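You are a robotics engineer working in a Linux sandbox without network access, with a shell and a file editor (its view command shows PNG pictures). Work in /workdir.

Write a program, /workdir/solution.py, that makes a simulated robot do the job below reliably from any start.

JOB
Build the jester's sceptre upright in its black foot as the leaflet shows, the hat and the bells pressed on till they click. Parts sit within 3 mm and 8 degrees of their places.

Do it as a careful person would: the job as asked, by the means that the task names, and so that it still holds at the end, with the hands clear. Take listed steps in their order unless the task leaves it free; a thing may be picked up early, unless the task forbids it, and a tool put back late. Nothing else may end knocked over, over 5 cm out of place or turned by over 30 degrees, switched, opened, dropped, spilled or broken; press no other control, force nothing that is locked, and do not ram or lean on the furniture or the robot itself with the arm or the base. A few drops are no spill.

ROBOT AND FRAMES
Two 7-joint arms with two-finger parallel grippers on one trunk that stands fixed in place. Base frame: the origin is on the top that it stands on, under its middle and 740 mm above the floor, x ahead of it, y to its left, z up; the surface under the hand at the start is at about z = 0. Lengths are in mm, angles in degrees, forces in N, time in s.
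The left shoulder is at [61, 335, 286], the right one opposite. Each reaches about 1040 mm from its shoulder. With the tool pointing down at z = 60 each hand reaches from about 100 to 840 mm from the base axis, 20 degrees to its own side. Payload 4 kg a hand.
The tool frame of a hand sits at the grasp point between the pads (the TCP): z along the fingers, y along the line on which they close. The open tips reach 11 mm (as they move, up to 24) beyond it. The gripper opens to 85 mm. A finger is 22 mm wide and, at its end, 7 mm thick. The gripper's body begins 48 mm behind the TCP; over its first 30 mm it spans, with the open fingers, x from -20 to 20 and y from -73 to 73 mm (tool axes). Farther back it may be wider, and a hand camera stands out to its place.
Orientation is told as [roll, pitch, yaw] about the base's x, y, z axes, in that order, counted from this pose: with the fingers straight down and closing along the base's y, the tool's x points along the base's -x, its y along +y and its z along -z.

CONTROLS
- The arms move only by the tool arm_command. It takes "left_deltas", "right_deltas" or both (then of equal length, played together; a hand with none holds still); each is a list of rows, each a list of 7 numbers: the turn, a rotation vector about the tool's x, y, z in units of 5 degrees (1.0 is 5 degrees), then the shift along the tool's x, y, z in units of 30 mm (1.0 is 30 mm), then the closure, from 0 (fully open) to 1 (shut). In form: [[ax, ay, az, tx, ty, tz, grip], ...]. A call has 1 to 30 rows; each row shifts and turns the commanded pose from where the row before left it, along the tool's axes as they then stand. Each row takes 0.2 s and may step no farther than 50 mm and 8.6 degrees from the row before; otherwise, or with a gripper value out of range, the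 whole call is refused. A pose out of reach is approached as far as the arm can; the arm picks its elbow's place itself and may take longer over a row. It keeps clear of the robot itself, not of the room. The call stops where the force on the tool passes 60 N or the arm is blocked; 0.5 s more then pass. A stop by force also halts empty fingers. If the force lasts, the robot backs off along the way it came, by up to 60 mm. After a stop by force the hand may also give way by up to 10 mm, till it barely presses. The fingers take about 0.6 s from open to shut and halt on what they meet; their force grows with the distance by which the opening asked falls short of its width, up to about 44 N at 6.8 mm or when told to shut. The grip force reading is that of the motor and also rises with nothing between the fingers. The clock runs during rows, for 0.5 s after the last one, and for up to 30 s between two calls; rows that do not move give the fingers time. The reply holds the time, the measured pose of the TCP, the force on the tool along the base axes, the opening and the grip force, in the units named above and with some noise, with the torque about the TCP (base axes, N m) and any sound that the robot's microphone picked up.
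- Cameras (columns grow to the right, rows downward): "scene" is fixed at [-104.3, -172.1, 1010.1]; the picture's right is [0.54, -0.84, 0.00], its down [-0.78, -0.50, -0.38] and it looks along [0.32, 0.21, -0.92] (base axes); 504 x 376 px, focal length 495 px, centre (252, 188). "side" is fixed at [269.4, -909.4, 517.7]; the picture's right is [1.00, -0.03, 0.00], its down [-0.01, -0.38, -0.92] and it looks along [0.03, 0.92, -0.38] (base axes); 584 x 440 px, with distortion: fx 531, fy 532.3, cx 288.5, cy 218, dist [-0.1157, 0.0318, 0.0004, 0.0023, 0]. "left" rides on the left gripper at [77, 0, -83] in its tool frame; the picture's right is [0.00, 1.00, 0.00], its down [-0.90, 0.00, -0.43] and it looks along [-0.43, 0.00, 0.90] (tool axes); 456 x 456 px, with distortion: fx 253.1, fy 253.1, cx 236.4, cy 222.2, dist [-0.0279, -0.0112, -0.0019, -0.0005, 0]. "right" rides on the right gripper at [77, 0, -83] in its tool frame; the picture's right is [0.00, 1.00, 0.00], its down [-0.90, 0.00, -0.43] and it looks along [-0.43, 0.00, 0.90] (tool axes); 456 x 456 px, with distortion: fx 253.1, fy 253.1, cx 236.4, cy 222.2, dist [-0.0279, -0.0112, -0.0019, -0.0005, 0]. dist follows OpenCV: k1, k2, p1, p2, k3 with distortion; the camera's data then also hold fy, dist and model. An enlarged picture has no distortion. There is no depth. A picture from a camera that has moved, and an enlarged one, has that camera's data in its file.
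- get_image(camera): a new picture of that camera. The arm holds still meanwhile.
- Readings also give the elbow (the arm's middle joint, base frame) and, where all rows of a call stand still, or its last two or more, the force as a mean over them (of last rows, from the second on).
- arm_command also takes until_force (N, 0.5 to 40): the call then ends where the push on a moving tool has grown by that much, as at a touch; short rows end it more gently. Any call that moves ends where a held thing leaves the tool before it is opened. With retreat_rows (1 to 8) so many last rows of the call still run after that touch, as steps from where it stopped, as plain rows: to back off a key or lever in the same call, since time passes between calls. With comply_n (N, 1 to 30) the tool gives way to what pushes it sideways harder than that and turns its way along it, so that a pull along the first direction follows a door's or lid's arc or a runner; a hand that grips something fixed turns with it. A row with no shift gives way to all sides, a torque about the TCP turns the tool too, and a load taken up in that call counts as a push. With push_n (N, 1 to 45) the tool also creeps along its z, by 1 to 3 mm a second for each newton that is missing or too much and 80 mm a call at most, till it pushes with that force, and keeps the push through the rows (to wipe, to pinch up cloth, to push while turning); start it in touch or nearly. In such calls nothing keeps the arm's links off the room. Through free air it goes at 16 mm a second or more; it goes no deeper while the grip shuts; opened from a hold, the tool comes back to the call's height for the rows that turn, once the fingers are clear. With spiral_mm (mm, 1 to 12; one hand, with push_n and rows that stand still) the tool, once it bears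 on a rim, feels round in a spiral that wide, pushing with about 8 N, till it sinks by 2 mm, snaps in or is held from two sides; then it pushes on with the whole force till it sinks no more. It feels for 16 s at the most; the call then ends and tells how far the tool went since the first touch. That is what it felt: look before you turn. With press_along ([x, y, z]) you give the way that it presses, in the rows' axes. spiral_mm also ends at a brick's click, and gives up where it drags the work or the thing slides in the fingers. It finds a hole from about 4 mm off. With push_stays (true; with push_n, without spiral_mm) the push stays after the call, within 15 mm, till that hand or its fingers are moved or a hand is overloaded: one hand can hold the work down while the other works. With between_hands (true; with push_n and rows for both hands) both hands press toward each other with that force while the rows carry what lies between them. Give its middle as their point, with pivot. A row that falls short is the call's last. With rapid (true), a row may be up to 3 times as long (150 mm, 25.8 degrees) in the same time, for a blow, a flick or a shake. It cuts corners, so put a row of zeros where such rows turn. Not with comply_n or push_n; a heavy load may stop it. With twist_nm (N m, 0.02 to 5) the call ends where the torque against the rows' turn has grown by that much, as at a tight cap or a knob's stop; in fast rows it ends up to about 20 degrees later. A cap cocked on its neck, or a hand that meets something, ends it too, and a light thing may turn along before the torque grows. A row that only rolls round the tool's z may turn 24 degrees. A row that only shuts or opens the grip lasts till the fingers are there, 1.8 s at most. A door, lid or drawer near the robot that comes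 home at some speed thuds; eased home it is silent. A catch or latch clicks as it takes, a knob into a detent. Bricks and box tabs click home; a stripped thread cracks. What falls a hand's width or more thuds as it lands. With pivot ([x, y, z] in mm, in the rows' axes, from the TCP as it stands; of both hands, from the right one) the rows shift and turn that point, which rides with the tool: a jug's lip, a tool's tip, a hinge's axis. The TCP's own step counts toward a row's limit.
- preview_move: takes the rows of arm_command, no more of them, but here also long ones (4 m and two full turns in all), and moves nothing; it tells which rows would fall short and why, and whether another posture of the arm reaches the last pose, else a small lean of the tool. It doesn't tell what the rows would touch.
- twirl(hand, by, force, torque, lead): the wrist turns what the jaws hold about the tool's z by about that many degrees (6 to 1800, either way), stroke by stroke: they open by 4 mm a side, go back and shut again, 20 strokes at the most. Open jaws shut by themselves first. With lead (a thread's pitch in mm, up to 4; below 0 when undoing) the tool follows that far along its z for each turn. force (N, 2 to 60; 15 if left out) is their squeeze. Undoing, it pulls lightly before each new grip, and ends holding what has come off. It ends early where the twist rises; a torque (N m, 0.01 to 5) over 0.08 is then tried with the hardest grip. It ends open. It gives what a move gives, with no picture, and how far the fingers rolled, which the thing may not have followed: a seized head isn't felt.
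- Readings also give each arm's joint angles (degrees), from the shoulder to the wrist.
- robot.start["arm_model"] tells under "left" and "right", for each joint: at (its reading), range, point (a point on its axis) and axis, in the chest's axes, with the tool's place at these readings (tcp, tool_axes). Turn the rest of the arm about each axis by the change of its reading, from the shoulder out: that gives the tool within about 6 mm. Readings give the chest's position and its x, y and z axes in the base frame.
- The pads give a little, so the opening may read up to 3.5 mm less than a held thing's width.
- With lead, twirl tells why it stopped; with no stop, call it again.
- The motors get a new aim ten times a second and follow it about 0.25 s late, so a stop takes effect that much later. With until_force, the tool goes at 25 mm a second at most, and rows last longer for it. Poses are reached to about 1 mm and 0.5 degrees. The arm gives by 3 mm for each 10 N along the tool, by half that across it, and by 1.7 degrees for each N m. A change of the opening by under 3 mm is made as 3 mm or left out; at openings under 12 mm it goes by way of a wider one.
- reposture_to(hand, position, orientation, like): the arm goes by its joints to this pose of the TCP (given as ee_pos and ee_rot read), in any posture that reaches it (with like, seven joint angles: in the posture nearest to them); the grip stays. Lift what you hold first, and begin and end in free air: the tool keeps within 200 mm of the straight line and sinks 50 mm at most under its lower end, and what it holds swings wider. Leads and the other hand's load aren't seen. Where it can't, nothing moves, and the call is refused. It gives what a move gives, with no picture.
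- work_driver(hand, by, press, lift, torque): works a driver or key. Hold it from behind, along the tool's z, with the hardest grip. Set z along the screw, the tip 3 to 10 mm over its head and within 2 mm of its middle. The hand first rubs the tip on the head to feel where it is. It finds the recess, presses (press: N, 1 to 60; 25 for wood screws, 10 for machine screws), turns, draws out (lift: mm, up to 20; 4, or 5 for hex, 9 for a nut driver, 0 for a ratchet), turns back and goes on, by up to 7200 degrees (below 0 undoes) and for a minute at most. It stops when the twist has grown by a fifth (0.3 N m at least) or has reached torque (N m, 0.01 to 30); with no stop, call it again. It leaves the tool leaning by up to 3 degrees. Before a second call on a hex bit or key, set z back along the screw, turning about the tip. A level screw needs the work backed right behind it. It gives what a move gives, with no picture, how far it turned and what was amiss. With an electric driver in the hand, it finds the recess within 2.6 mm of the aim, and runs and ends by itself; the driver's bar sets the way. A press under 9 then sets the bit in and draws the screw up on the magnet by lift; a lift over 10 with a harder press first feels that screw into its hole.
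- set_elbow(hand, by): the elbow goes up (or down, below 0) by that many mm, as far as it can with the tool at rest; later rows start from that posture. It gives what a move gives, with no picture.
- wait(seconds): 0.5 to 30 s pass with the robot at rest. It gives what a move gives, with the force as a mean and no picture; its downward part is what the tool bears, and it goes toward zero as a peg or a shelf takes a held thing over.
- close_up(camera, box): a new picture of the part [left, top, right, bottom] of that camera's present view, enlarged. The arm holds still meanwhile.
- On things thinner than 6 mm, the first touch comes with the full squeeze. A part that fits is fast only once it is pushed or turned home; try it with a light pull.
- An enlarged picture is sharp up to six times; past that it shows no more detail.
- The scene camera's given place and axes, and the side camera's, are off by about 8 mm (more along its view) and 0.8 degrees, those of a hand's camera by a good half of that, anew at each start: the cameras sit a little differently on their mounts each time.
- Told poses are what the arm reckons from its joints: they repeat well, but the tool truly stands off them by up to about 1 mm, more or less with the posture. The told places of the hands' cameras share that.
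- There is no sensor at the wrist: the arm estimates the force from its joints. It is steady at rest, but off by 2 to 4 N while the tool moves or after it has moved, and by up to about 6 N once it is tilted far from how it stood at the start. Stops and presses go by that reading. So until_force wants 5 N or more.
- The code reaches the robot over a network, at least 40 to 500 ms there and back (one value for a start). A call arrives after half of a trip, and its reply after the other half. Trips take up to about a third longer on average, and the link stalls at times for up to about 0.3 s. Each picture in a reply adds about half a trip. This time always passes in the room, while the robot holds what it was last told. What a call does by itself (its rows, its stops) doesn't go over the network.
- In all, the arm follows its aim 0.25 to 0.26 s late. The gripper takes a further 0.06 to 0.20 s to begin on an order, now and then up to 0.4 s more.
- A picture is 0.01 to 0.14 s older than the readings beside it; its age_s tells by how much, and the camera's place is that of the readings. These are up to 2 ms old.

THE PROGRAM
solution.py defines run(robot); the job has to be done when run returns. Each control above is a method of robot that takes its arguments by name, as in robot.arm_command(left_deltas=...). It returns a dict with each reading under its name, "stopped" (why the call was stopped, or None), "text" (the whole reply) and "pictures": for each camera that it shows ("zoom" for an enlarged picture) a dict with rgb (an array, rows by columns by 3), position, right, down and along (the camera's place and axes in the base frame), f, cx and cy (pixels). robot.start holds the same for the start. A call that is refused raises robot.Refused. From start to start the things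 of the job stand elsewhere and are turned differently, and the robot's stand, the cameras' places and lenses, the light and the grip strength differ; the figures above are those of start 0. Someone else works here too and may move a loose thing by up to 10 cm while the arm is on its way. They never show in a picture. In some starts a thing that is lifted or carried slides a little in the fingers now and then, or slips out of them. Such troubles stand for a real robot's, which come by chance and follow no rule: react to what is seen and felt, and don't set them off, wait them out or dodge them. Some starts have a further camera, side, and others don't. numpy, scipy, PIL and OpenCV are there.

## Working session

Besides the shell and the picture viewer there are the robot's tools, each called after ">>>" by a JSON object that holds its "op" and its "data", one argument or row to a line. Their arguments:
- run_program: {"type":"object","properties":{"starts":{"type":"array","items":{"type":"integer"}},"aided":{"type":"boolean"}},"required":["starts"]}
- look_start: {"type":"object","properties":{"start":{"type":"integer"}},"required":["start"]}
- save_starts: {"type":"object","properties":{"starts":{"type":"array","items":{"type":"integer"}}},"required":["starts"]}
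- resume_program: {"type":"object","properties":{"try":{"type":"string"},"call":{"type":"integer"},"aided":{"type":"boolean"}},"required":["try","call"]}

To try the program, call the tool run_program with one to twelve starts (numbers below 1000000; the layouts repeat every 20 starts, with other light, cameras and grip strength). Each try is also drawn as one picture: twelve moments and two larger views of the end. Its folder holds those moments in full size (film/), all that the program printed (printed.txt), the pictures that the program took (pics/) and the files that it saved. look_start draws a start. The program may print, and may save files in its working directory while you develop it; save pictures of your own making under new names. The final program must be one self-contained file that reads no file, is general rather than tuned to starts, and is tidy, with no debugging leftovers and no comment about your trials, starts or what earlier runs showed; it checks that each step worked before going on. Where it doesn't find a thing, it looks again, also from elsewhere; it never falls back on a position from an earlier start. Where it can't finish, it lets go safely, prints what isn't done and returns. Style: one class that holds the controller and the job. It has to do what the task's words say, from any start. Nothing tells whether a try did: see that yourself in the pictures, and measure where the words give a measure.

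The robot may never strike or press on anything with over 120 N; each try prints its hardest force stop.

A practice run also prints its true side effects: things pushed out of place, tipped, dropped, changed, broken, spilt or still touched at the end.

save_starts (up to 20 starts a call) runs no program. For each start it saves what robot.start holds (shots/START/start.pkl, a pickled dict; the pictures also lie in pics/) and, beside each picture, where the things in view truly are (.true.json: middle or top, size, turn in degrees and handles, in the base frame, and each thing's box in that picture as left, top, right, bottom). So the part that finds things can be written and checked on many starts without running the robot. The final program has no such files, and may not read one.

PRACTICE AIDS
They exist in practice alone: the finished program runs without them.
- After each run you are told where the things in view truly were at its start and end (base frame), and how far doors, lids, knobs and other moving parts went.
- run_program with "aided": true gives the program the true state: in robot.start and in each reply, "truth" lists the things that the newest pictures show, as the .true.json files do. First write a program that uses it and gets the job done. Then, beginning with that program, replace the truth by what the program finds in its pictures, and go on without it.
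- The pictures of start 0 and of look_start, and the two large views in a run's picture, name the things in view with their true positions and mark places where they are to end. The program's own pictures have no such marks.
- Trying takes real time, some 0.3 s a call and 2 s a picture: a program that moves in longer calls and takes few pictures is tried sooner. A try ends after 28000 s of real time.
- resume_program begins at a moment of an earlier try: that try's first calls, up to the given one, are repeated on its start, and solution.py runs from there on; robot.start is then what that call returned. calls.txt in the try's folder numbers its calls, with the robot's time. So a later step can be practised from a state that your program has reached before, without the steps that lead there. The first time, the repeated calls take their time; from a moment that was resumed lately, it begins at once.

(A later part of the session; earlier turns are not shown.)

>>> {"op": "run_program", "data": {
  "starts": [196,197,198,199,200,201,202,203,204,205,206,207]
}}

```text
start 196: the program ran to its end; ended at 745 s after 528 calls; force stops 0; side effects: none; picture: runs/061_start196/film.png
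truly, at the start (base frame, mm): striped stick middle [418.0, -285.0, 117.0], turned -90.0 degrees; green bead middle [263.0, 37.0, 19.0], turned -55.0 degrees; yellow bead middle [275.0, 127.0, 19.0], turned 14.0 degrees; red bead middle [344.0, 39.0, 19.0], turned -55.0 degrees; large lilac ruff middle [408.0, 40.0, 23.0], turned -90.0 degrees; small pink ruff middle [398.0, 130.0, 23.0], turned -90.0 degrees; jester head middle [408.0, -70.0, 30.0], turned -90.0 degrees; jester hat middle [380.0, -158.0, 23.0], turned -86.0 degrees; gold bell middle [286.0, -218.0, 19.0], turned 25.0 degrees; gold bell middle [344.0, -205.0, 19.0], turned -115.0 degrees; gold bell middle [253.0, -277.0, 19.0], turned 17.0 degrees; sceptre leaflet middle [632.0, -109.0, 133.0], turned -90.0 degrees; sceptre work board middle [343.0, -70.0, 18.0], turned -90.0 degrees; iron foot middle [298.0, -70.0, 26.0], turned -90.0 degrees
truly, at the end (base frame, mm): striped stick middle [298.0, -70.0, 123.0], turned -90.0 degrees; green bead middle [298.0, -70.0, 119.0], turned -53.0 degrees; yellow bead middle [298.0, -69.0, 134.0], turned 21.0 degrees; red bead middle [298.0, -70.0, 150.0], turned -56.0 degrees; large lilac ruff middle [298.0, -70.0, 162.0], turned -90.0 degrees; small pink ruff middle [299.0, -70.0, 169.0], turned -89.0 degrees; jester head middle [298.0, -70.0, 191.0], turned -90.0 degrees; jester hat middle [298.0, -70.0, 237.0], turned -90.0 degrees; gold bell middle [299.0, -110.0, 259.0], turned 25.0 degrees; gold bell middle [298.0, -30.0, 259.0], turned -114.0 degrees; gold bell middle [298.0, -70.0, 264.0], turned 17.0 degrees; folded teal t-shirt middle [313.0, -605.0, 31.0], turned -89.0 degrees; folded teal t-shirt middle [323.0, -601.0, 10.0], turned -91.0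 degrees; red tape gun middle [187.0, -836.0, 29.0], turned 10.0 degrees; teal painting t-shirt middle [570.0, -564.0, 36.0], its own corners (two of the hem, then the upper outer ends) [[649.0, -560.0, 5.0], [577.0, -568.0, 5.0], [521.0, -466.0, 5.0], [625.0, -641.0, 5.0]], the middle of its top edge [486.0, -541.0, 9.0], 20% lying open
The sceptre is built.

start 197: the program ran to its end; ended at 714 s after 534 calls; force stops 0; side effects: none; picture: runs/061_start197/film.png
truly, at the start (base frame, mm): striped stick middle [418.0, -235.0, 117.0], turned -90.0 degrees; green bead middle [391.0, 10.0, 19.0], turned 85.0 degrees; yellow bead middle [288.0, 150.0, 19.0], turned -90.0 degrees; red bead middle [341.0, 117.0, 19.0], turned -90.0 degrees; large lilac ruff middle [408.0, 90.0, 23.0], turned -90.0 degrees; small pink ruff middle [398.0, 180.0, 23.0], turned -90.0 degrees; jester head middle [421.0, -54.0, 30.0], turned 31.0 degrees; jester hat middle [419.0, -142.0, 23.0], turned -7.0 degrees; gold bell middle [279.0, 189.0, 19.0], turned 127.0 degrees; gold bell middle [378.0, -220.0, 19.0], turned 103.0 degrees; gold bell middle [341.0, -104.0, 19.0], turned 62.0 degrees; sceptre leaflet middle [606.0, -69.0, 133.0], turned -93.0 degrees; sceptre work board middle [343.0, -20.0, 18.0], turned -90.0 degrees; iron foot middle [298.0, -20.0, 26.0], turned -90.0 degrees
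truly, at the end (base frame, mm): striped stick middle [298.0, -19.0, 123.0], turned -90.0 degrees; green bead middle [298.0, -20.0, 119.0], turned 88.0 degrees; yellow bead middle [298.0, -20.0, 134.0], turned -99.0 degrees; red bead middle [298.0, -20.0, 150.0], turned -92.0 degrees; large lilac ruff middle [298.0, -20.0, 162.0], turned -90.0 degrees; small pink ruff middle [298.0, -20.0, 169.0], turned -89.0 degrees; jester head middle [298.0, -20.0, 191.0], turned -89.0 degrees; jester hat middle [298.0, -19.0, 236.0], turned -90.0 degrees; gold bell middle [298.0, -59.0, 258.0], turned 155.0 degrees; gold bell middle [298.0, -19.0, 263.0], turned 103.0 degrees; gold bell middle [299.0, 21.0, 258.0], turned 16.0 degrees; folded teal t-shirt middle [313.0, -555.0, 31.0], turned -89.0 degrees; folded teal t-shirt middle [323.0, -551.0, 10.0], turned -91.0 degrees; red tape gun middle [187.0, -786.0, 29.0], turned 10.0 degrees
The sceptre is built.

start 198: the program ran to its end; ended at 876 s after 530 calls; force stops 0; side effects: none; picture: runs/061_start198/film.png
truly, at the start (base frame, mm): striped stick middle [418.0, -385.0, 117.0], turned -90.0 degrees; green bead middle [338.0, -292.0, 19.0], turned -66.0 degrees; yellow bead middle [312.0, 19.0, 19.0], turned 125.0 degrees; red bead middle [263.0, 5.0, 19.0], turned 24.0 degrees; large lilac ruff middle [408.0, -60.0, 23.0], turned -90.0 degrees; small pink ruff middle [398.0, 30.0, 23.0], turned -90.0 degrees; jester head middle [272.0, -270.0, 30.0], turned -81.0 degrees; jester hat middle [334.0, -378.0, 23.0], turned 112.0 degrees; gold bell middle [433.0, -283.0, 19.0], turned 74.0 degrees; gold bell middle [377.0, -115.0, 19.0], turned -41.0 degrees; gold bell middle [259.0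, -371.0, 19.0], turned -171.0 degrees; teal painting t-shirt middle [570.0, -664.0, 36.0], its own corners (two of the hem, then the upper outer ends) [[649.0, -660.0, 5.0], [577.0, -668.0, 5.0], [521.0, -566.0, 5.0], [625.0, -741.0, 5.0]], the middle of its top edge [486.0, -641.0, 9.0], 20% lying open; shirt basket middle [573.0, -655.0, 45.0], turned 90.0 degrees; folded teal t-shirt middle [313.0, -705.0, 31.0], turned -89.0 degrees; folded teal t-shirt middle [323.0, -701.0, 10.0], turned -91.0 degrees; sceptre leaflet middle [621.0, -233.0, 133.0], turned -89.0 degrees
truly, at the end (base frame, mm): striped stick middle [298.0, -170.0, 123.0], turned -90.0 degrees; green bead middle [298.0, -169.0, 119.0], turned -71.0 degrees; yellow bead middle [298.0, -169.0, 134.0], turned 126.0 degrees; red bead middle [298.0, -170.0, 150.0], turned 29.0 degrees; large lilac ruff middle [297.0, -170.0, 162.0], turned -90.0 degrees; small pink ruff middle [298.0, -170.0, 169.0], turned -91.0 degrees; jester head middle [298.0, -170.0, 191.0], turned -90.0 degrees; jester hat middle [297.0, -170.0, 237.0], turned -90.0 degrees; gold bell middle [298.0, -130.0, 259.0], turned 75.0 degrees; gold bell middle [297.0, -210.0, 259.0], turned -40.0 degrees; gold bell middle [297.0, -170.0, 264.0], turned -171.0 degrees; folded teal t-shirt middle [313.0, -705.0, 31.0], turned -89.0 degrees; folded teal t-shirt middle [323.0, -701.0, 10.0], turned -91.0 degrees; teal painting t-shirt middle [570.0, -664.0, 36.0], its own corners (two of the hem, then the upper outer ends) [[649.0, -660.0, 5.0], [577.0, -668.0, 5.0], [521.0, -566.0, 5.0], [625.0, -741.0, 5.0]], the middle of its top edge [486.0, -641.0, 9.0], 20% lying open; shirt basket middle [573.0, -655.0, 45.0], turned 90.0 degrees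; red tape gun middle [187.0, -936.0, 29.0], turned 10.0 degrees
The sceptre is built.

start 199: the program ran to its end; ended at 945 s after 593 calls; force stops 0; side effects: none; picture: runs/061_start199/film.png
truly, at the start (base frame, mm): striped stick middle [418.0, -335.0, 117.0], turned -90.0 degrees; green bead middle [268.0, 66.0, 19.0], turned -162.0 degrees; yellow bead middle [403.0, -193.0, 19.0], turned -112.0 degrees; red bead middle [341.0, 17.0, 19.0], turned -90.0 degrees; large lilac ruff middle [408.0, -10.0, 23.0], turned -90.0 degrees; small pink ruff middle [398.0, 80.0, 23.0], turned -90.0 degrees; jester head middle [396.0, -131.0, 30.0], turned -2.0 degrees; jester hat middle [409.0, -261.0, 23.0], turned -10.0 degrees; gold bell middle [353.0, -40.0, 19.0], turned 143.0 degrees; gold bell middle [253.0, -197.0, 19.0], turned -142.0 degrees; gold bell middle [352.0, -330.0, 19.0], turned 117.0 degrees; sceptre leaflet middle [629.0, -101.0, 133.0], turned -90.0 degrees; folded teal t-shirt middle [313.0, -655.0, 31.0], turned -89.0 degrees; teal painting t-shirt middle [570.0, -614.0, 36.0], its own corners (two of the hem, then the upper outer ends) [[649.0, -609.0, 5.0], [577.0, -618.0, 5.0], [521.0, -516.0, 5.0], [625.0, -691.0, 5.0]], the middle of its top edge [486.0, -591.0, 9.0], 20% lying open; shirt basket middle [573.0, -605.0, 45.0], turned 90.0 degrees; folded teal t-shirt middle [323.0, -651.0, 10.0], turned -91.0 degrees
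truly, at the end (base frame, mm): striped stick middle [298.0, -120.0, 123.0], turned -90.0 degrees; green bead middle [299.0, -120.0, 119.0], turned -158.0 degrees; yellow bead middle [298.0, -120.0, 134.0], turned -101.0 degrees; red bead middle [298.0, -119.0, 150.0], turned -88.0 degrees; large lilac ruff middle [298.0, -119.0, 162.0], turned -90.0 degrees; small pink ruff middle [298.0, -119.0, 169.0], turned -90.0 degrees; jester head middle [298.0, -119.0, 191.0], turned -90.0 degrees; jester hat middle [298.0, -120.0, 237.0], turned -90.0 degrees; gold bell middle [298.0, -160.0, 259.0], turned 142.0 degrees; gold bell middle [299.0, -80.0, 259.0], turned -126.0 degrees; gold bell middle [298.0, -120.0, 264.0], turned 116.0 degrees; folded teal t-shirt middle [313.0, -655.0, 31.0], turned -89.0 degrees; folded teal t-shirt middle [323.0, -651.0, 10.0], turned -91.0 degrees; red tape gun middle [187.0, -886.0, 29.0], turned 10.0 degrees; teal painting t-shirt middle [570.0, -614.0, 36.0], its own corners (two of the hem, then the upper outer ends) [[649.0, -609.0, 5.0], [577.0, -618.0, 5.0], [521.0, -516.0, 5.0], [625.0, -691.0, 5.0]], the middle of its top edge [486.0, -591.0, 9.0], 20% lying open; shirt basket middle [573.0, -605.0, 45.0], turned 90.0 degrees
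The sceptre is built.

start 200: the program ran to its end; ended at 745 s after 542 calls; force stops 0; side effects: none; picture: runs/061_start200/film.png
truly, at the start (base frame, mm): striped stick middle [318.0, -235.0, 117.0], turned -90.0 degrees; green bead middle [196.0, 65.0, 19.0], turned 165.0 degrees; yellow bead middle [160.0, 186.0, 19.0], turned -79.0 degrees; red bead middle [194.0, 142.0, 19.0], turned 164.0 degrees; large lilac ruff middle [308.0, 90.0, 23.0], turned -90.0 degrees; small pink ruff middle [298.0, 180.0, 23.0], turned -90.0 degrees; jester head middle [292.0, 8.0, 30.0], turned 12.0 degrees; jester hat middle [329.0, -134.0, 23.0], turned -26.0 degrees; gold bell middle [241.0, -200.0, 19.0], turned 63.0 degrees; gold bell middle [278.0, -46.0, 19.0], turned 77.0 degrees; gold bell middle [170.0, -134.0, 19.0], turned 135.0 degrees; sceptre leaflet middle [510.0, -103.0, 133.0], turned -93.0 degrees; teal painting t-shirt middle [470.0, -514.0, 36.0], its own corners (two of the hem, then the upper outer ends) [[549.0, -510.0, 5.0], [477.0, -518.0, 5.0], [421.0, -416.0, 5.0], [525.0, -591.0, 5.0]], the middle of its top edge [386.0, -491.0, 9.0], 20% lying open; shirt basket middle [473.0, -505.0, 45.0], turned 90.0 degrees; sceptre work board middle [243.0, -20.0, 18.0], turned -90.0 degrees; iron foot middle [198.0, -20.0, 26.0], turned -90.0 degrees
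truly, at the end (base frame, mm): striped stick middle [198.0, -20.0, 123.0], turned -90.0 degrees; green bead middle [198.0, -20.0, 119.0], turned 157.0 degrees; yellow bead middle [198.0, -20.0, 134.0], turned -74.0 degrees; red bead middle [198.0, -20.0, 150.0], turned 163.0 degrees; large lilac ruff middle [198.0, -20.0, 162.0], turned -90.0 degrees; small pink ruff middle [198.0, -20.0, 169.0], turned -90.0 degrees; jester head middle [198.0, -19.0, 191.0], turned -90.0 degrees; jester hat middle [198.0, -20.0, 236.0], turned -90.0 degrees; gold bell middle [198.0, -60.0, 258.0], turned 48.0 degrees; gold bell middle [198.0, 20.0, 258.0], turned 17.0 degrees; gold bell middle [198.0, -20.0, 263.0], turned 135.0 degrees; folded teal t-shirt middle [213.0, -555.0, 31.0], turned -89.0 degrees; folded teal t-shirt middle [223.0, -551.0, 10.0], turned -91.0 degrees; red tape gun middle [87.0, -786.0, 29.0], turned 10.0 degrees; teal painting t-shirt middle [470.0, -514.0, 36.0], its own corners (two of the hem, then the upper outer ends) [[549.0, -510.0, 5.0], [477.0, -518.0, 5.0], [421.0, -416.0, 5.0], [525.0, -591.0, 5.0]], the middle of its top edge [386.0, -491.0, 9.0], 20% lying open; shirt basket middle [473.0, -505.0, 45.0], turned 90.0 degrees
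The sceptre is built.

start 201: the program ran to its end; ended at 670 s after 526 calls; force stops 0; side effects: none; picture: runs/061_start201/film.png
truly, at the start (base frame, mm): striped stick middle [418.0, -285.0, 117.0], turned -90.0 degrees; green bead middle [260.0, 15.0, 19.0], turned -145.0 degrees; yellow bead middle [298.0, 128.0, 19.0], turned 81.0 degrees; red bead middle [341.0, 67.0, 19.0], turned -90.0 degrees; large lilac ruff middle [408.0, 40.0, 23.0], turned -90.0 degrees; small pink ruff middle [398.0, 130.0, 23.0], turned -90.0 degrees; jester head middle [421.0, -58.0, 30.0], turned -143.0 degrees; jester hat middle [388.0, -185.0, 36.0], turned -90.0 degrees; gold bell middle [331.0, -207.0, 19.0], turned -13.0 degrees; gold bell middle [430.0, -152.0, 19.0], turned 110.0 degrees; gold bell middle [342.0, -253.0, 19.0], turned -60.0 degrees; sceptre leaflet middle [623.0, -76.0, 133.0], turned -92.0 degrees; sceptre work board middle [343.0, -70.0, 18.0], turned -90.0 degrees; teal painting t-shirt middle [570.0, -564.0, 36.0], its own corners (two of the hem, then the upper outer ends) [[649.0, -559.0, 5.0], [577.0, -568.0, 5.0], [521.0, -466.0, 5.0], [625.0, -641.0, 5.0]], the middle of its top edge [486.0, -541.0, 9.0], 20% lying open; iron foot middle [298.0, -70.0, 26.0], turned -90.0 degrees; shirt basket middle [573.0, -555.0, 45.0], turned 90.0 degrees
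truly, at the end (base frame, mm): striped stick middle [298.0, -70.0, 123.0], turned -90.0 degrees; green bead middle [298.0, -69.0, 119.0], turned -141.0 degrees; yellow bead middle [298.0, -70.0, 134.0], turned 92.0 degrees; red bead middle [298.0, -70.0, 150.0], turned -80.0 degrees; large lilac ruff middle [298.0, -70.0, 162.0], turned -91.0 degrees; small pink ruff middle [298.0, -70.0, 169.0], turned -90.0 degrees; jester head middle [298.0, -69.0, 191.0], turned -89.0 degrees; jester hat middle [298.0, -70.0, 237.0], turned -90.0 degrees; gold bell middle [298.0, -70.0, 264.0], turned -14.0 degrees; gold bell middle [299.0, -110.0, 259.0], turned 93.0 degrees; gold bell middle [298.0, -30.0, 259.0], turned -45.0 degrees; folded teal t-shirt middle [313.0, -605.0, 31.0], turned -89.0 degrees; folded teal t-shirt middle [323.0, -601.0, 10.0], turned -91.0 degrees; red tape gun middle [187.0, -836.0, 29.0], turned 10.0 degrees; teal painting t-shirt middle [570.0, -564.0, 36.0], its own corners (two of the hem, then the upper outer ends) [[649.0, -559.0, 5.0], [577.0, -568.0, 5.0], [521.0, -466.0, 5.0], [625.0, -641.0, 5.0]], the middle of its top edge [486.0, -541.0, 9.0], 20% lying open
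The sceptre is built.

start 202: the program ran to its end; ended at 734 s after 532 calls; force stops 0; side effects: none; picture: runs/061_start202/film.png
truly, at the start (base frame, mm): striped stick middle [418.0, -235.0, 117.0], turned -90.0 degrees; green bead middle [332.0, 165.0, 19.0], turned 49.0 degrees; yellow bead middle [284.0, 84.0, 19.0], turned -127.0 degrees; red bead middle [277.0, 177.0, 19.0], turned -67.0 degrees; large lilac ruff middle [408.0, 90.0, 23.0], turned -90.0 degrees; small pink ruff middle [398.0, 180.0, 23.0], turned -90.0 degrees; jester head middle [422.0, -31.0, 30.0], turned 175.0 degrees; jester hat middle [388.0, -135.0, 36.0], turned -90.0 degrees; gold bell middle [346.0, -118.0, 19.0], turned -133.0 degrees; gold bell middle [271.0, -203.0, 19.0], turned 159.0 degrees; gold bell middle [360.0, -216.0, 19.0], turned 24.0 degrees; sceptre leaflet middle [610.0, -49.0, 133.0], turned -86.0 degrees; sceptre work board middle [343.0, -20.0, 18.0], turned -90.0 degrees; iron foot middle [298.0, -20.0, 26.0], turned -90.0 degrees; folded teal t-shirt middle [313.0, -555.0, 31.0], turned -89.0 degrees; teal painting t-shirt middle [570.0, -514.0, 36.0], its own corners (two of the hem, then the upper outer ends) [[649.0, -510.0, 5.0], [577.0, -518.0, 5.0], [521.0, -416.0, 5.0], [625.0, -591.0, 5.0]], the middle of its top edge [486.0, -491.0, 9.0], 20% lying open
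truly, at the end (base frame, mm): striped stick middle [298.0, -20.0, 123.0], turned -90.0 degrees; green bead middle [298.0, -20.0, 119.0], turned 58.0 degrees; yellow bead middle [299.0, -20.0, 134.0], turned -136.0 degrees; red bead middle [299.0, -20.0, 150.0], turned -57.0 degrees; large lilac ruff middle [299.0, -20.0, 162.0], turned -91.0 degrees; small pink ruff middle [298.0, -20.0, 169.0], turned -90.0 degrees; jester head middle [298.0, -19.0, 191.0], turned -90.0 degrees; jester hat middle [298.0, -20.0, 237.0], turned -89.0 degrees; gold bell middle [299.0, -60.0, 259.0], turned -133.0 degrees; gold bell middle [297.0, 20.0, 259.0], turned 160.0 degrees; gold bell middle [298.0, -20.0, 264.0], turned 24.0 degrees; folded teal t-shirt middle [313.0, -555.0, 31.0], turned -89.0 degrees; folded teal t-shirt middle [323.0, -551.0, 10.0], turned -91.0 degrees; red tape gun middle [187.0, -786.0, 29.0], turned 10.0 degrees
The sceptre is built.

start 203: the program ran to its end; ended at 921 s after 565 calls; force stops 0; side effects: none; picture: runs/061_start203/film.png
truly, at the start (base frame, mm): striped stick middle [418.0, -185.0, 117.0], turned -90.0 degrees; green bead middle [340.0, 113.0, 19.0], turned 179.0 degrees; yellow bead middle [262.0, 138.0, 19.0], turned -103.0 degrees; red bead middle [341.0, 167.0, 19.0], turned -90.0 degrees; large lilac ruff middle [408.0, 140.0, 23.0], turned -90.0 degrees; small pink ruff middle [398.0, 230.0, 23.0], turned -90.0 degrees; jester head middle [402.0, -9.0, 30.0], turned -30.0 degrees; jester hat middle [258.0, -170.0, 23.0], turned 172.0 degrees; gold bell middle [377.0, -74.0, 19.0], turned 124.0 degrees; gold bell middle [417.0, -140.0, 19.0], turned -165.0 degrees; gold bell middle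 [340.0, -180.0, 19.0], turned 97.0 degrees; sceptre leaflet middle [606.0, -14.0, 133.0], turned -86.0 degrees; teal painting t-shirt middle [570.0, -464.0, 36.0], its own corners (two of the hem, then the upper outer ends) [[649.0, -459.0, 5.0], [577.0, -468.0, 5.0], [521.0, -366.0, 5.0], [625.0, -541.0, 5.0]], the middle of its top edge [486.0, -441.0, 9.0], 20% lying open; shirt basket middle [573.0, -455.0, 45.0], turned 90.0 degrees; sceptre work board middle [343.0, 30.0, 18.0], turned -90.0 degrees; iron foot middle [298.0, 30.0, 26.0], turned -90.0 degrees
truly, at the end (base frame, mm): striped stick middle [298.0, 30.0, 123.0], turned -90.0 degrees; green bead middle [298.0, 30.0, 119.0], turned -172.0 degrees; yellow bead middle [298.0, 30.0, 134.0], turned -110.0 degrees; red bead middle [298.0, 31.0, 150.0], turned -84.0 degrees; large lilac ruff middle [298.0, 30.0, 162.0], turned -88.0 degrees; small pink ruff middle [298.0, 31.0, 169.0], turned -90.0 degrees; jester head middle [298.0, 31.0, 191.0], turned -90.0 degrees; jester hat middle [298.0, 30.0, 236.0], turned -90.0 degrees; gold bell middle [298.0, -10.0, 258.0], turned 169.0 degrees; gold bell middle [298.0, 70.0, 258.0], turned -164.0 degrees; gold bell middle [298.0, 30.0, 263.0], turned 97.0 degrees; red tape gun middle [187.0, -736.0, 29.0], turned 10.0 degrees; folded teal t-shirt middle [313.0, -505.0, 31.0], turned -89.0 degrees; folded teal t-shirt middle [323.0, -501.0, 10.0], turned -91.0 degrees; brown carton left top flap middle [278.0, -910.0, 8.0], turned to 0.0 degrees (shut 90.0, open 0.0)
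truly, parts that move: brown carton left top flap turns from 90 (shut) to 0 (open) degrees: 0 at the start, 0 to 0 on the way, 0 at the end; brown carton left wall turns from 90 (shut) to 0 (open) degrees: 2 at the start, 2 to 2 on the way, 2 at the end
The sceptre is built.

start 204: the program ran to its end; ended at 817 s after 540 calls; force stops 0; side effects: none; picture: runs/061_start204/film.png
truly, at the start (base frame, mm): striped stick middle [318.0, -235.0, 117.0], turned -90.0 degrees; green bead middle [177.0, 105.0, 19.0], turned -168.0 degrees; yellow bead middle [163.0, 184.0, 19.0], turned 144.0 degrees; red bead middle [241.0, 117.0, 19.0], turned -90.0 degrees; large lilac ruff middle [308.0, 90.0, 23.0], turned -90.0 degrees; small pink ruff middle [298.0, 180.0, 23.0], turned -90.0 degrees; jester head middle [308.0, -20.0, 30.0], turned -90.0 degrees; jester hat middle [313.0, -158.0, 23.0], turned -41.0 degrees; gold bell middle [227.0, -136.0, 19.0], turned -54.0 degrees; gold bell middle [198.0, -175.0, 19.0], turned -90.0 degrees; gold bell middle [177.0, -140.0, 19.0], turned 24.0 degrees; sceptre leaflet middle [520.0, -63.0, 133.0], turned -89.0 degrees; teal painting t-shirt middle [470.0, -514.0, 36.0], its own corners (two of the hem, then the upper outer ends) [[549.0, -510.0, 5.0], [477.0, -518.0, 5.0], [421.0, -416.0, 5.0], [525.0, -591.0, 5.0]], the middle of its top edge [386.0, -491.0, 9.0], 20% lying open; shirt basket middle [473.0, -505.0, 45.0], turned 90.0 degrees; sceptre work board middle [243.0, -20.0, 18.0], turned -90.0 degrees; iron foot middle [198.0, -20.0, 26.0], turned -90.0 degrees
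truly, at the end (base frame, mm): striped stick middle [198.0, -20.0, 123.0], turned -90.0 degrees; green bead middle [197.0, -20.0, 119.0], turned -174.0 degrees; yellow bead middle [198.0, -19.0, 134.0], turned 150.0 degrees; red bead middle [198.0, -20.0, 150.0], turned -87.0 degrees; large lilac ruff middle [198.0, -20.0, 162.0], turned -90.0 degrees; small pink ruff middle [197.0, -20.0, 169.0], turned -90.0 degrees; jester head middle [198.0, -20.0, 191.0], turned -88.0 degrees; jester hat middle [198.0, -20.0, 236.0], turned -91.0 degrees; gold bell middle [198.0, -60.0, 258.0], turned -9.0 degrees; gold bell middle [198.0, 20.0, 258.0], turned -30.0 degrees; gold bell middle [198.0, -20.0, 263.0], turned 23.0 degrees; folded teal t-shirt middle [213.0, -555.0, 31.0], turned -89.0 degrees; folded teal t-shirt middle [223.0, -551.0, 10.0], turned -91.0 degrees; red tape gun middle [87.0, -786.0, 29.0], turned 10.0 degrees; teal painting t-shirt middle [470.0, -514.0, 36.0], its own corners (two of the hem, then the upper outer ends) [[549.0, -510.0, 5.0], [477.0, -518.0, 5.0], [421.0, -416.0, 5.0], [525.0, -591.0, 5.0]], the middle of its top edge [386.0, -491.0, 9.0], 20% lying open; shirt basket middle [473.0, -505.0, 45.0], turned 90.0 degrees
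The sceptre is built.

start 205: the program ran to its end; ended at 866 s after 560 calls; force stops 0; side effects: none; picture: runs/061_start205/film.png
truly, at the start (base frame, mm): striped stick middle [418.0, -335.0, 117.0], turned -90.0 degrees; green bead middle [356.0, -322.0, 19.0], turned 20.0 degrees; yellow bead middle [269.0, 84.0, 19.0], turned -46.0 degrees; red bead middle [309.0, 34.0, 19.0], turned 115.0 degrees; large lilac ruff middle [408.0, -10.0, 23.0], turned -90.0 degrees; small pink ruff middle [398.0, 80.0, 23.0], turned -90.0 degrees; jester head middle [431.0, -127.0, 30.0], turned 59.0 degrees; jester hat middle [388.0, -235.0, 36.0], turned -90.0 degrees; gold bell middle [269.0, -226.0, 19.0], turned -112.0 degrees; gold bell middle [429.0, -199.0, 19.0], turned 8.0 degrees; gold bell middle [267.0, -29.0, 19.0], turned -162.0 degrees; teal painting t-shirt middle [570.0, -614.0, 36.0], its own corners (two of the hem, then the upper outer ends) [[649.0, -609.0, 5.0], [577.0, -618.0, 5.0], [521.0, -516.0, 5.0], [625.0, -691.0, 5.0]], the middle of its top edge [486.0, -591.0, 9.0], 20% lying open; shirt basket middle [573.0, -605.0, 45.0], turned 90.0 degrees; folded teal t-shirt middle [313.0, -655.0, 31.0], turned -89.0 degrees; sceptre leaflet middle [609.0, -167.0, 133.0], turned -87.0 degrees; folded teal t-shirt middle [323.0, -651.0, 10.0], turned -91.0 degrees
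truly, at the end (base frame, mm): striped stick middle [298.0, -120.0, 123.0], turned -90.0 degrees; green bead middle [298.0, -120.0, 119.0], turned 12.0 degrees; yellow bead middle [298.0, -119.0, 134.0], turned -55.0 degrees; red bead middle [298.0, -120.0, 150.0], turned 117.0 degrees; large lilac ruff middle [298.0, -120.0, 162.0], turned -89.0 degrees; small pink ruff middle [297.0, -120.0, 169.0], turned -90.0 degrees; jester head middle [298.0, -120.0, 191.0], turned -89.0 degrees; jester hat middle [298.0, -120.0, 236.0], turned -90.0 degrees; gold bell middle [298.0, -120.0, 263.0], turned -113.0 degrees; gold bell middle [298.0, -80.0, 258.0], turned -22.0 degrees; gold bell middle [298.0, -160.0, 258.0], turned -162.0 degrees; folded teal t-shirt middle [313.0, -655.0, 31.0], turned -89.0 degrees; folded teal t-shirt middle [323.0, -651.0, 10.0], turned -91.0 degrees; red tape gun middle [187.0, -886.0, 29.0], turned 10.0 degrees; teal painting t-shirt middle [570.0, -614.0, 36.0], its own corners (two of the hem, then the upper outer ends) [[649.0, -609.0, 5.0], [577.0, -618.0, 5.0], [521.0, -516.0, 5.0], [625.0, -691.0, 5.0]], the middle of its top edge [486.0, -591.0, 9.0], 20% lying open; shirt basket middle [573.0, -605.0, 45.0], turned 90.0 degrees
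The sceptre is built.

start 206: the program ran to its end; ended at 740 s after 572 calls; force stops 0; side effects: none; picture: runs/061_start206/film.png
truly, at the start (base frame, mm): striped stick middle [368.0, -185.0, 117.0], turned -90.0 degrees; green bead middle [203.0, 123.0, 19.0], turned 22.0 degrees; yellow bead middle [224.0, 176.0, 19.0], turned -176.0 degrees; red bead middle [265.0, -58.0, 19.0], turned 166.0 degrees; large lilac ruff middle [358.0, 140.0, 23.0], turned -90.0 degrees; small pink ruff middle [348.0, 230.0, 23.0], turned -90.0 degrees; jester head middle [348.0, 3.0, 30.0], turned 88.0 degrees; jester hat middle [338.0, -85.0, 36.0], turned -90.0 degrees; gold bell middle [219.0, -109.0, 19.0], turned 38.0 degrees; gold bell middle [293.0, -139.0, 19.0], turned 178.0 degrees; gold bell middle [209.0, -149.0, 19.0], turned 95.0 degrees; sceptre leaflet middle [549.0, -6.0, 133.0], turned -87.0 degrees; sceptre work board middle [293.0, 30.0, 18.0], turned -90.0 degrees; iron foot middle [248.0, 30.0, 26.0], turned -90.0 degrees; teal painting t-shirt middle [520.0, -464.0, 36.0], its own corners (two of the hem, then the upper outer ends) [[599.0, -460.0, 5.0], [527.0, -468.0, 5.0], [471.0, -366.0, 5.0], [575.0, -541.0, 5.0]], the middle of its top edge [436.0, -441.0, 9.0], 20% lying open; shirt basket middle [523.0, -455.0, 45.0], turned 90.0 degrees
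truly, at the end (base frame, mm): striped stick middle [248.0, 30.0, 123.0], turned -90.0 degrees; green bead middle [248.0, 31.0, 119.0], turned 18.0 degrees; yellow bead middle [248.0, 30.0, 134.0], turned -174.0 degrees; red bead middle [248.0, 30.0, 150.0], turned 173.0 degrees; large lilac ruff middle [248.0, 30.0, 162.0], turned -87.0 degrees; small pink ruff middle [248.0, 30.0, 169.0], turned -90.0 degrees; jester head middle [248.0, 30.0, 191.0], turned -90.0 degrees; jester hat middle [248.0, 30.0, 236.0], turned -89.0 degrees; gold bell middle [248.0, 30.0, 263.0], turned 39.0 degrees; gold bell middle [248.0, -10.0, 258.0], turned -137.0 degrees; gold bell middle [247.0, 70.0, 258.0], turned 154.0 degrees; folded teal t-shirt middle [263.0, -505.0, 31.0], turned -89.0 degrees; red tape gun middle [137.0, -736.0, 29.0], turned 10.0 degrees; folded teal t-shirt middle [273.0, -501.0, 10.0], turned -91.0 degrees; teal painting t-shirt middle [520.0, -464.0, 36.0], its own corners (two of the hem, then the upper outer ends) [[599.0, -460.0, 5.0], [527.0, -468.0, 5.0], [471.0, -366.0, 5.0], [575.0, -541.0, 5.0]], the middle of its top edge [436.0, -441.0, 9.0], 20% lying open; brown carton left top flap middle [228.0, -910.0, 8.0], turned to 0.0 degrees (shut 90.0, open 0.0)
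truly, parts that move: brown carton left top flap turns from 90 (shut) to 0 (open) degrees: 0 at the start, 0 to 0 on the way, 0 at the end
Trouble: the head slipped out of the fingers
The sceptre is built.

start 207: the program ran to its end; ended at 816 s after 562 calls; force stops 0; side effects: none; picture: runs/061_start207/film.png
truly, at the start (base frame, mm): striped stick middle [318.0, -235.0, 117.0], turned -90.0 degrees; green bead middle [199.0, 99.0, 19.0], turned -100.0 degrees; yellow bead middle [193.0, 167.0, 19.0], turned 135.0 degrees; red bead middle [250.0, 77.0, 19.0], turned 104.0 degrees; large lilac ruff middle [308.0, 90.0, 23.0], turned -90.0 degrees; small pink ruff middle [298.0, 180.0, 23.0], turned -90.0 degrees; jester head middle [308.0, -20.0, 30.0], turned -90.0 degrees; jester hat middle [326.0, -147.0, 23.0], turned -11.0 degrees; gold bell middle [203.0, -169.0, 19.0], turned 88.0 degrees; gold bell middle [238.0, -156.0, 19.0], turned 70.0 degrees; gold bell middle [157.0, -121.0, 19.0], turned -148.0 degrees; sceptre leaflet middle [512.0, -68.0, 133.0], turned -91.0 degrees; teal painting t-shirt middle [470.0, -514.0, 36.0], its own corners (two of the hem, then the upper outer ends) [[549.0, -510.0, 5.0], [477.0, -518.0, 5.0], [421.0, -416.0, 5.0], [525.0, -591.0, 5.0]], the middle of its top edge [386.0, -491.0, 9.0], 20% lying open; shirt basket middle [473.0, -505.0, 45.0], turned 90.0 degrees; sceptre work board middle [243.0, -20.0, 18.0], turned -90.0 degrees; iron foot middle [198.0, -20.0, 26.0], turned -90.0 degrees
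truly, at the end (base frame, mm): striped stick middle [198.0, -20.0, 123.0], turned -90.0 degrees; green bead middle [198.0, -20.0, 119.0], turned -102.0 degrees; yellow bead middle [197.0, -20.0, 134.0], turned 126.0 degrees; red bead middle [198.0, -20.0, 150.0], turned 101.0 degrees; large lilac ruff middle [198.0, -20.0, 162.0], turned -89.0 degrees; small pink ruff middle [198.0, -20.0, 169.0], turned -89.0 degrees; jester head middle [198.0, -20.0, 191.0], turned -89.0 degrees; jester hat middle [198.0, -20.0, 236.0], turned -89.0 degrees; gold bell middle [198.0, 20.0, 258.0], turned 133.0 degrees; gold bell middle [198.0, -60.0, 258.0], turned 114.0 degrees; gold bell middle [198.0, -20.0, 263.0], turned -148.0 degrees; folded teal t-shirt middle [213.0, -555.0, 31.0], turned -89.0 degrees; folded teal t-shirt middle [223.0, -551.0, 10.0], turned -91.0 degrees; red tape gun middle [87.0, -786.0, 29.0], turned 10.0 degrees; teal painting t-shirt middle [470.0, -514.0, 36.0], its own corners (two of the hem, then the upper outer ends) [[549.0, -510.0, 5.0], [477.0, -518.0, 5.0], [421.0, -416.0, 5.0], [525.0, -591.0, 5.0]], the middle of its top edge [386.0, -491.0, 9.0], 20% lying open; shirt basket middle [473.0, -505.0, 45.0], turned 90.0 degrees
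The sceptre is built.
```

```bash
cd /workdir && for d in runs/061_start*; do echo "== $d"; cat $d/printed.txt; echo "clicks: $(grep -ci click $d/calls.txt)  thuds: $(grep -ci thud $d/calls.txt)"; done; head -5 runs/061_start206/calls.txt; cmp solution.py solution_v13.py && echo same
```

```text
== runs/061_start196
The sceptre is built.
clicks: 0  thuds: 0
== runs/061_start197
The sceptre is built.
clicks: 0  thuds: 0
== runs/061_start198
The sceptre is built.
clicks: 0  thuds: 0
== runs/061_start199
The sceptre is built.
clicks: 0  thuds: 0
== runs/061_start200
The sceptre is built.
clicks: 0  thuds: 0
== runs/061_start201
The sceptre is built.
clicks: 0  thuds: 0
== runs/061_start202
The sceptre is built.
clicks: 0  thuds: 0
== runs/061_start203
The sceptre is built.
clicks: 0  thuds: 0
== runs/061_start204
The sceptre is built.
clicks: 0  thuds: 0
== runs/061_start205
The sceptre is built.
clicks: 0  thuds: 0
== runs/061_start206
Trouble: the head slipped out of the fingers
The sceptre is built.
clicks: 0  thuds: 0
== runs/061_start207
The sceptre is built.
clicks: 0  thuds: 0
1 0.1 s preview_move
2 4.3 s arm_command
3 4.4 s preview_move
4 8.6 s arm_command
5 11.0 s reposture_to
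same
```

View /workdir/runs/061_start206/film.png

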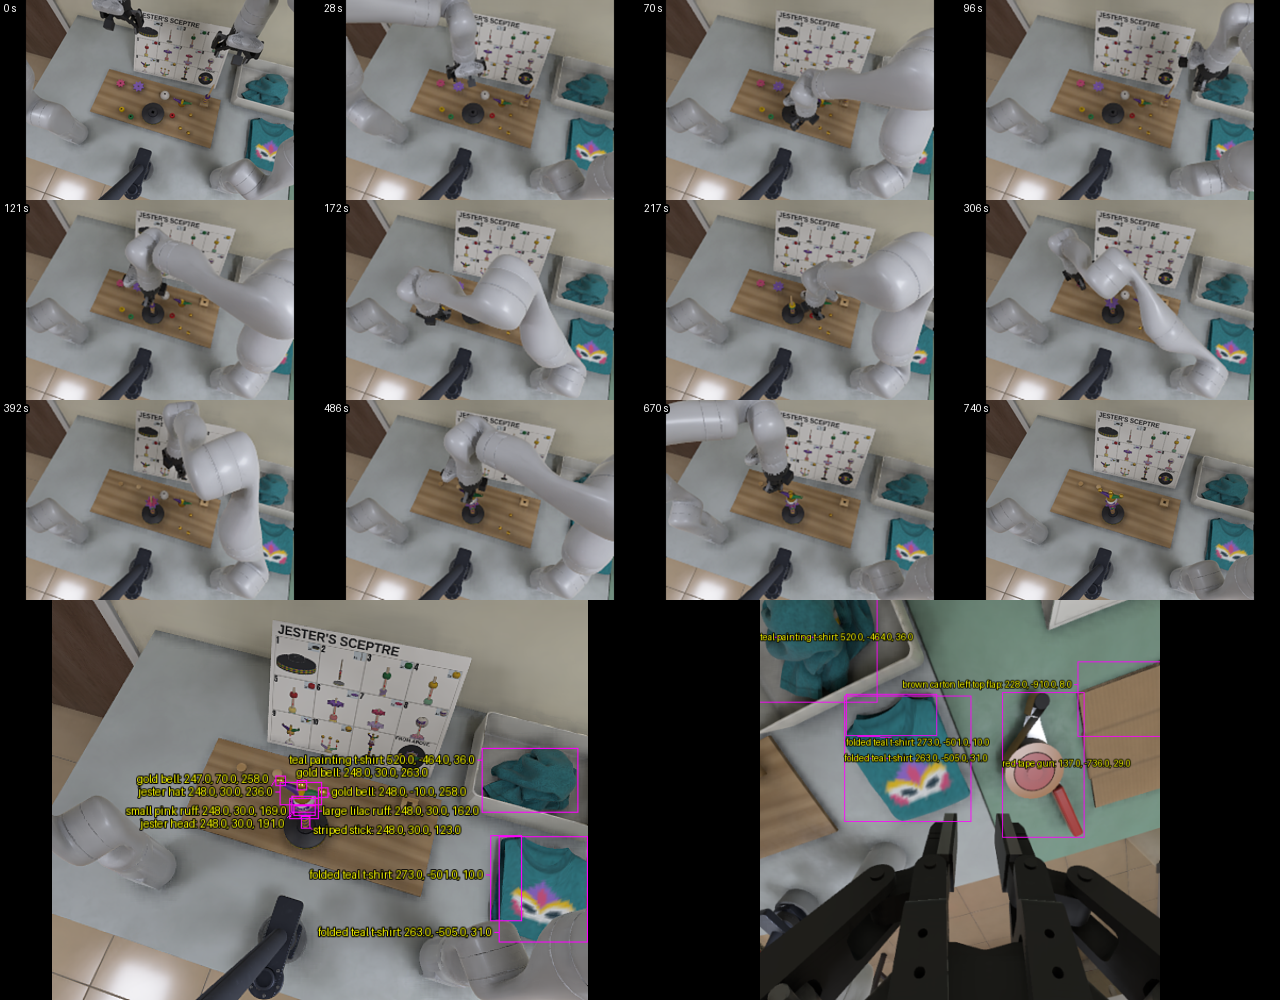

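```bash
cd /workdir && grep -nE "^class |^def |^import|^from|open\(|print\(|truth|pickle|imwrite|\.save|#" solution.py | head -80
```

```text
12:from contextlib import suppress
13:from itertools import product
14:from types import SimpleNamespace
16:import cv2
17:import numpy as np
18:from scipy import ndimage, optimize
19:from scipy.spatial.transform import Rotation
32:# Boxes round the basket, the folded shirts and the packing things, counted from the board's middle.
46:# A tint is log(red / green) + i log(blue / green); a hue is its angle, tolerance and least strength.
52:def frame(position=(0, 0, 0), turn=(0, 0, 0)):
60:def upright(position=(0, 0, 0), yaw=0.0):
64:def moved(pose, shift):
68:def turned(pose, turn, pivot):
72:def inverse(pose):
76:def apply(pose, points):
80:def turn_of(pose):
84:def length(vectors):
88:def unit(vectors):
92:def wrap(angle, period=360.0):
96:def fan(span, step=3):
101:def heading(angle):
107:def bearing(vector):
111:def swing_to(axis):
117:def tilt_of(pose):
121:def yaw_of(pose):
125:def tints(rgb):
131:def finger_reach(gap):
136:def gripper_boxes(gap):
149:def ring(z, radius, y=0.0):
155:def border(corners, z, count=10):
162:def star(outer, inner):
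166:def square(side):
170:def column(low, high, radius, top_radius=None, y=0.0):
174:def ball_ring(count, radius, z, size):
178:def shape(middle, size, balls, edges, cones=(), globes=(), prisms=(), width=None):
184:def ruff_shape(outer, inner):
191:def mask_edges():
203:def hat_shape():
218:def spot(colour, z, inner, outer):
284:def is_fallen_stick(name, pose):
288:def marks_of(name, pose):
292:def resting_poses(name, upset):
304:def is_inside(part, points):
321:def outline(part, eye):
346:class SceptreBuilder:
372:    # ---- Readings and plain moves ----
445:    # ---- What the arms can reach and what they would touch ----
603:    # ---- Moves through free air ----
725:    # ---- Pictures ----
805:    # ---- Fitting a part's outline to pictures ----
951:    # ---- Finding the parts by their colours ----
1134:    # ---- Measuring a loose part ----
1214:    # ---- Choosing how to hold a part ----
1336:    # ---- Taking a part ----
1402:    # ---- Putting it on ----
1435:            print(f"Trouble: {trouble}")
1594:    # ---- The job ----
1640:                print(f"Trouble: {trouble}")
1670:        print("The sceptre is built." if done and clear else "Not done: " + ", ".join(left_over))
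1673:def run(robot):
```

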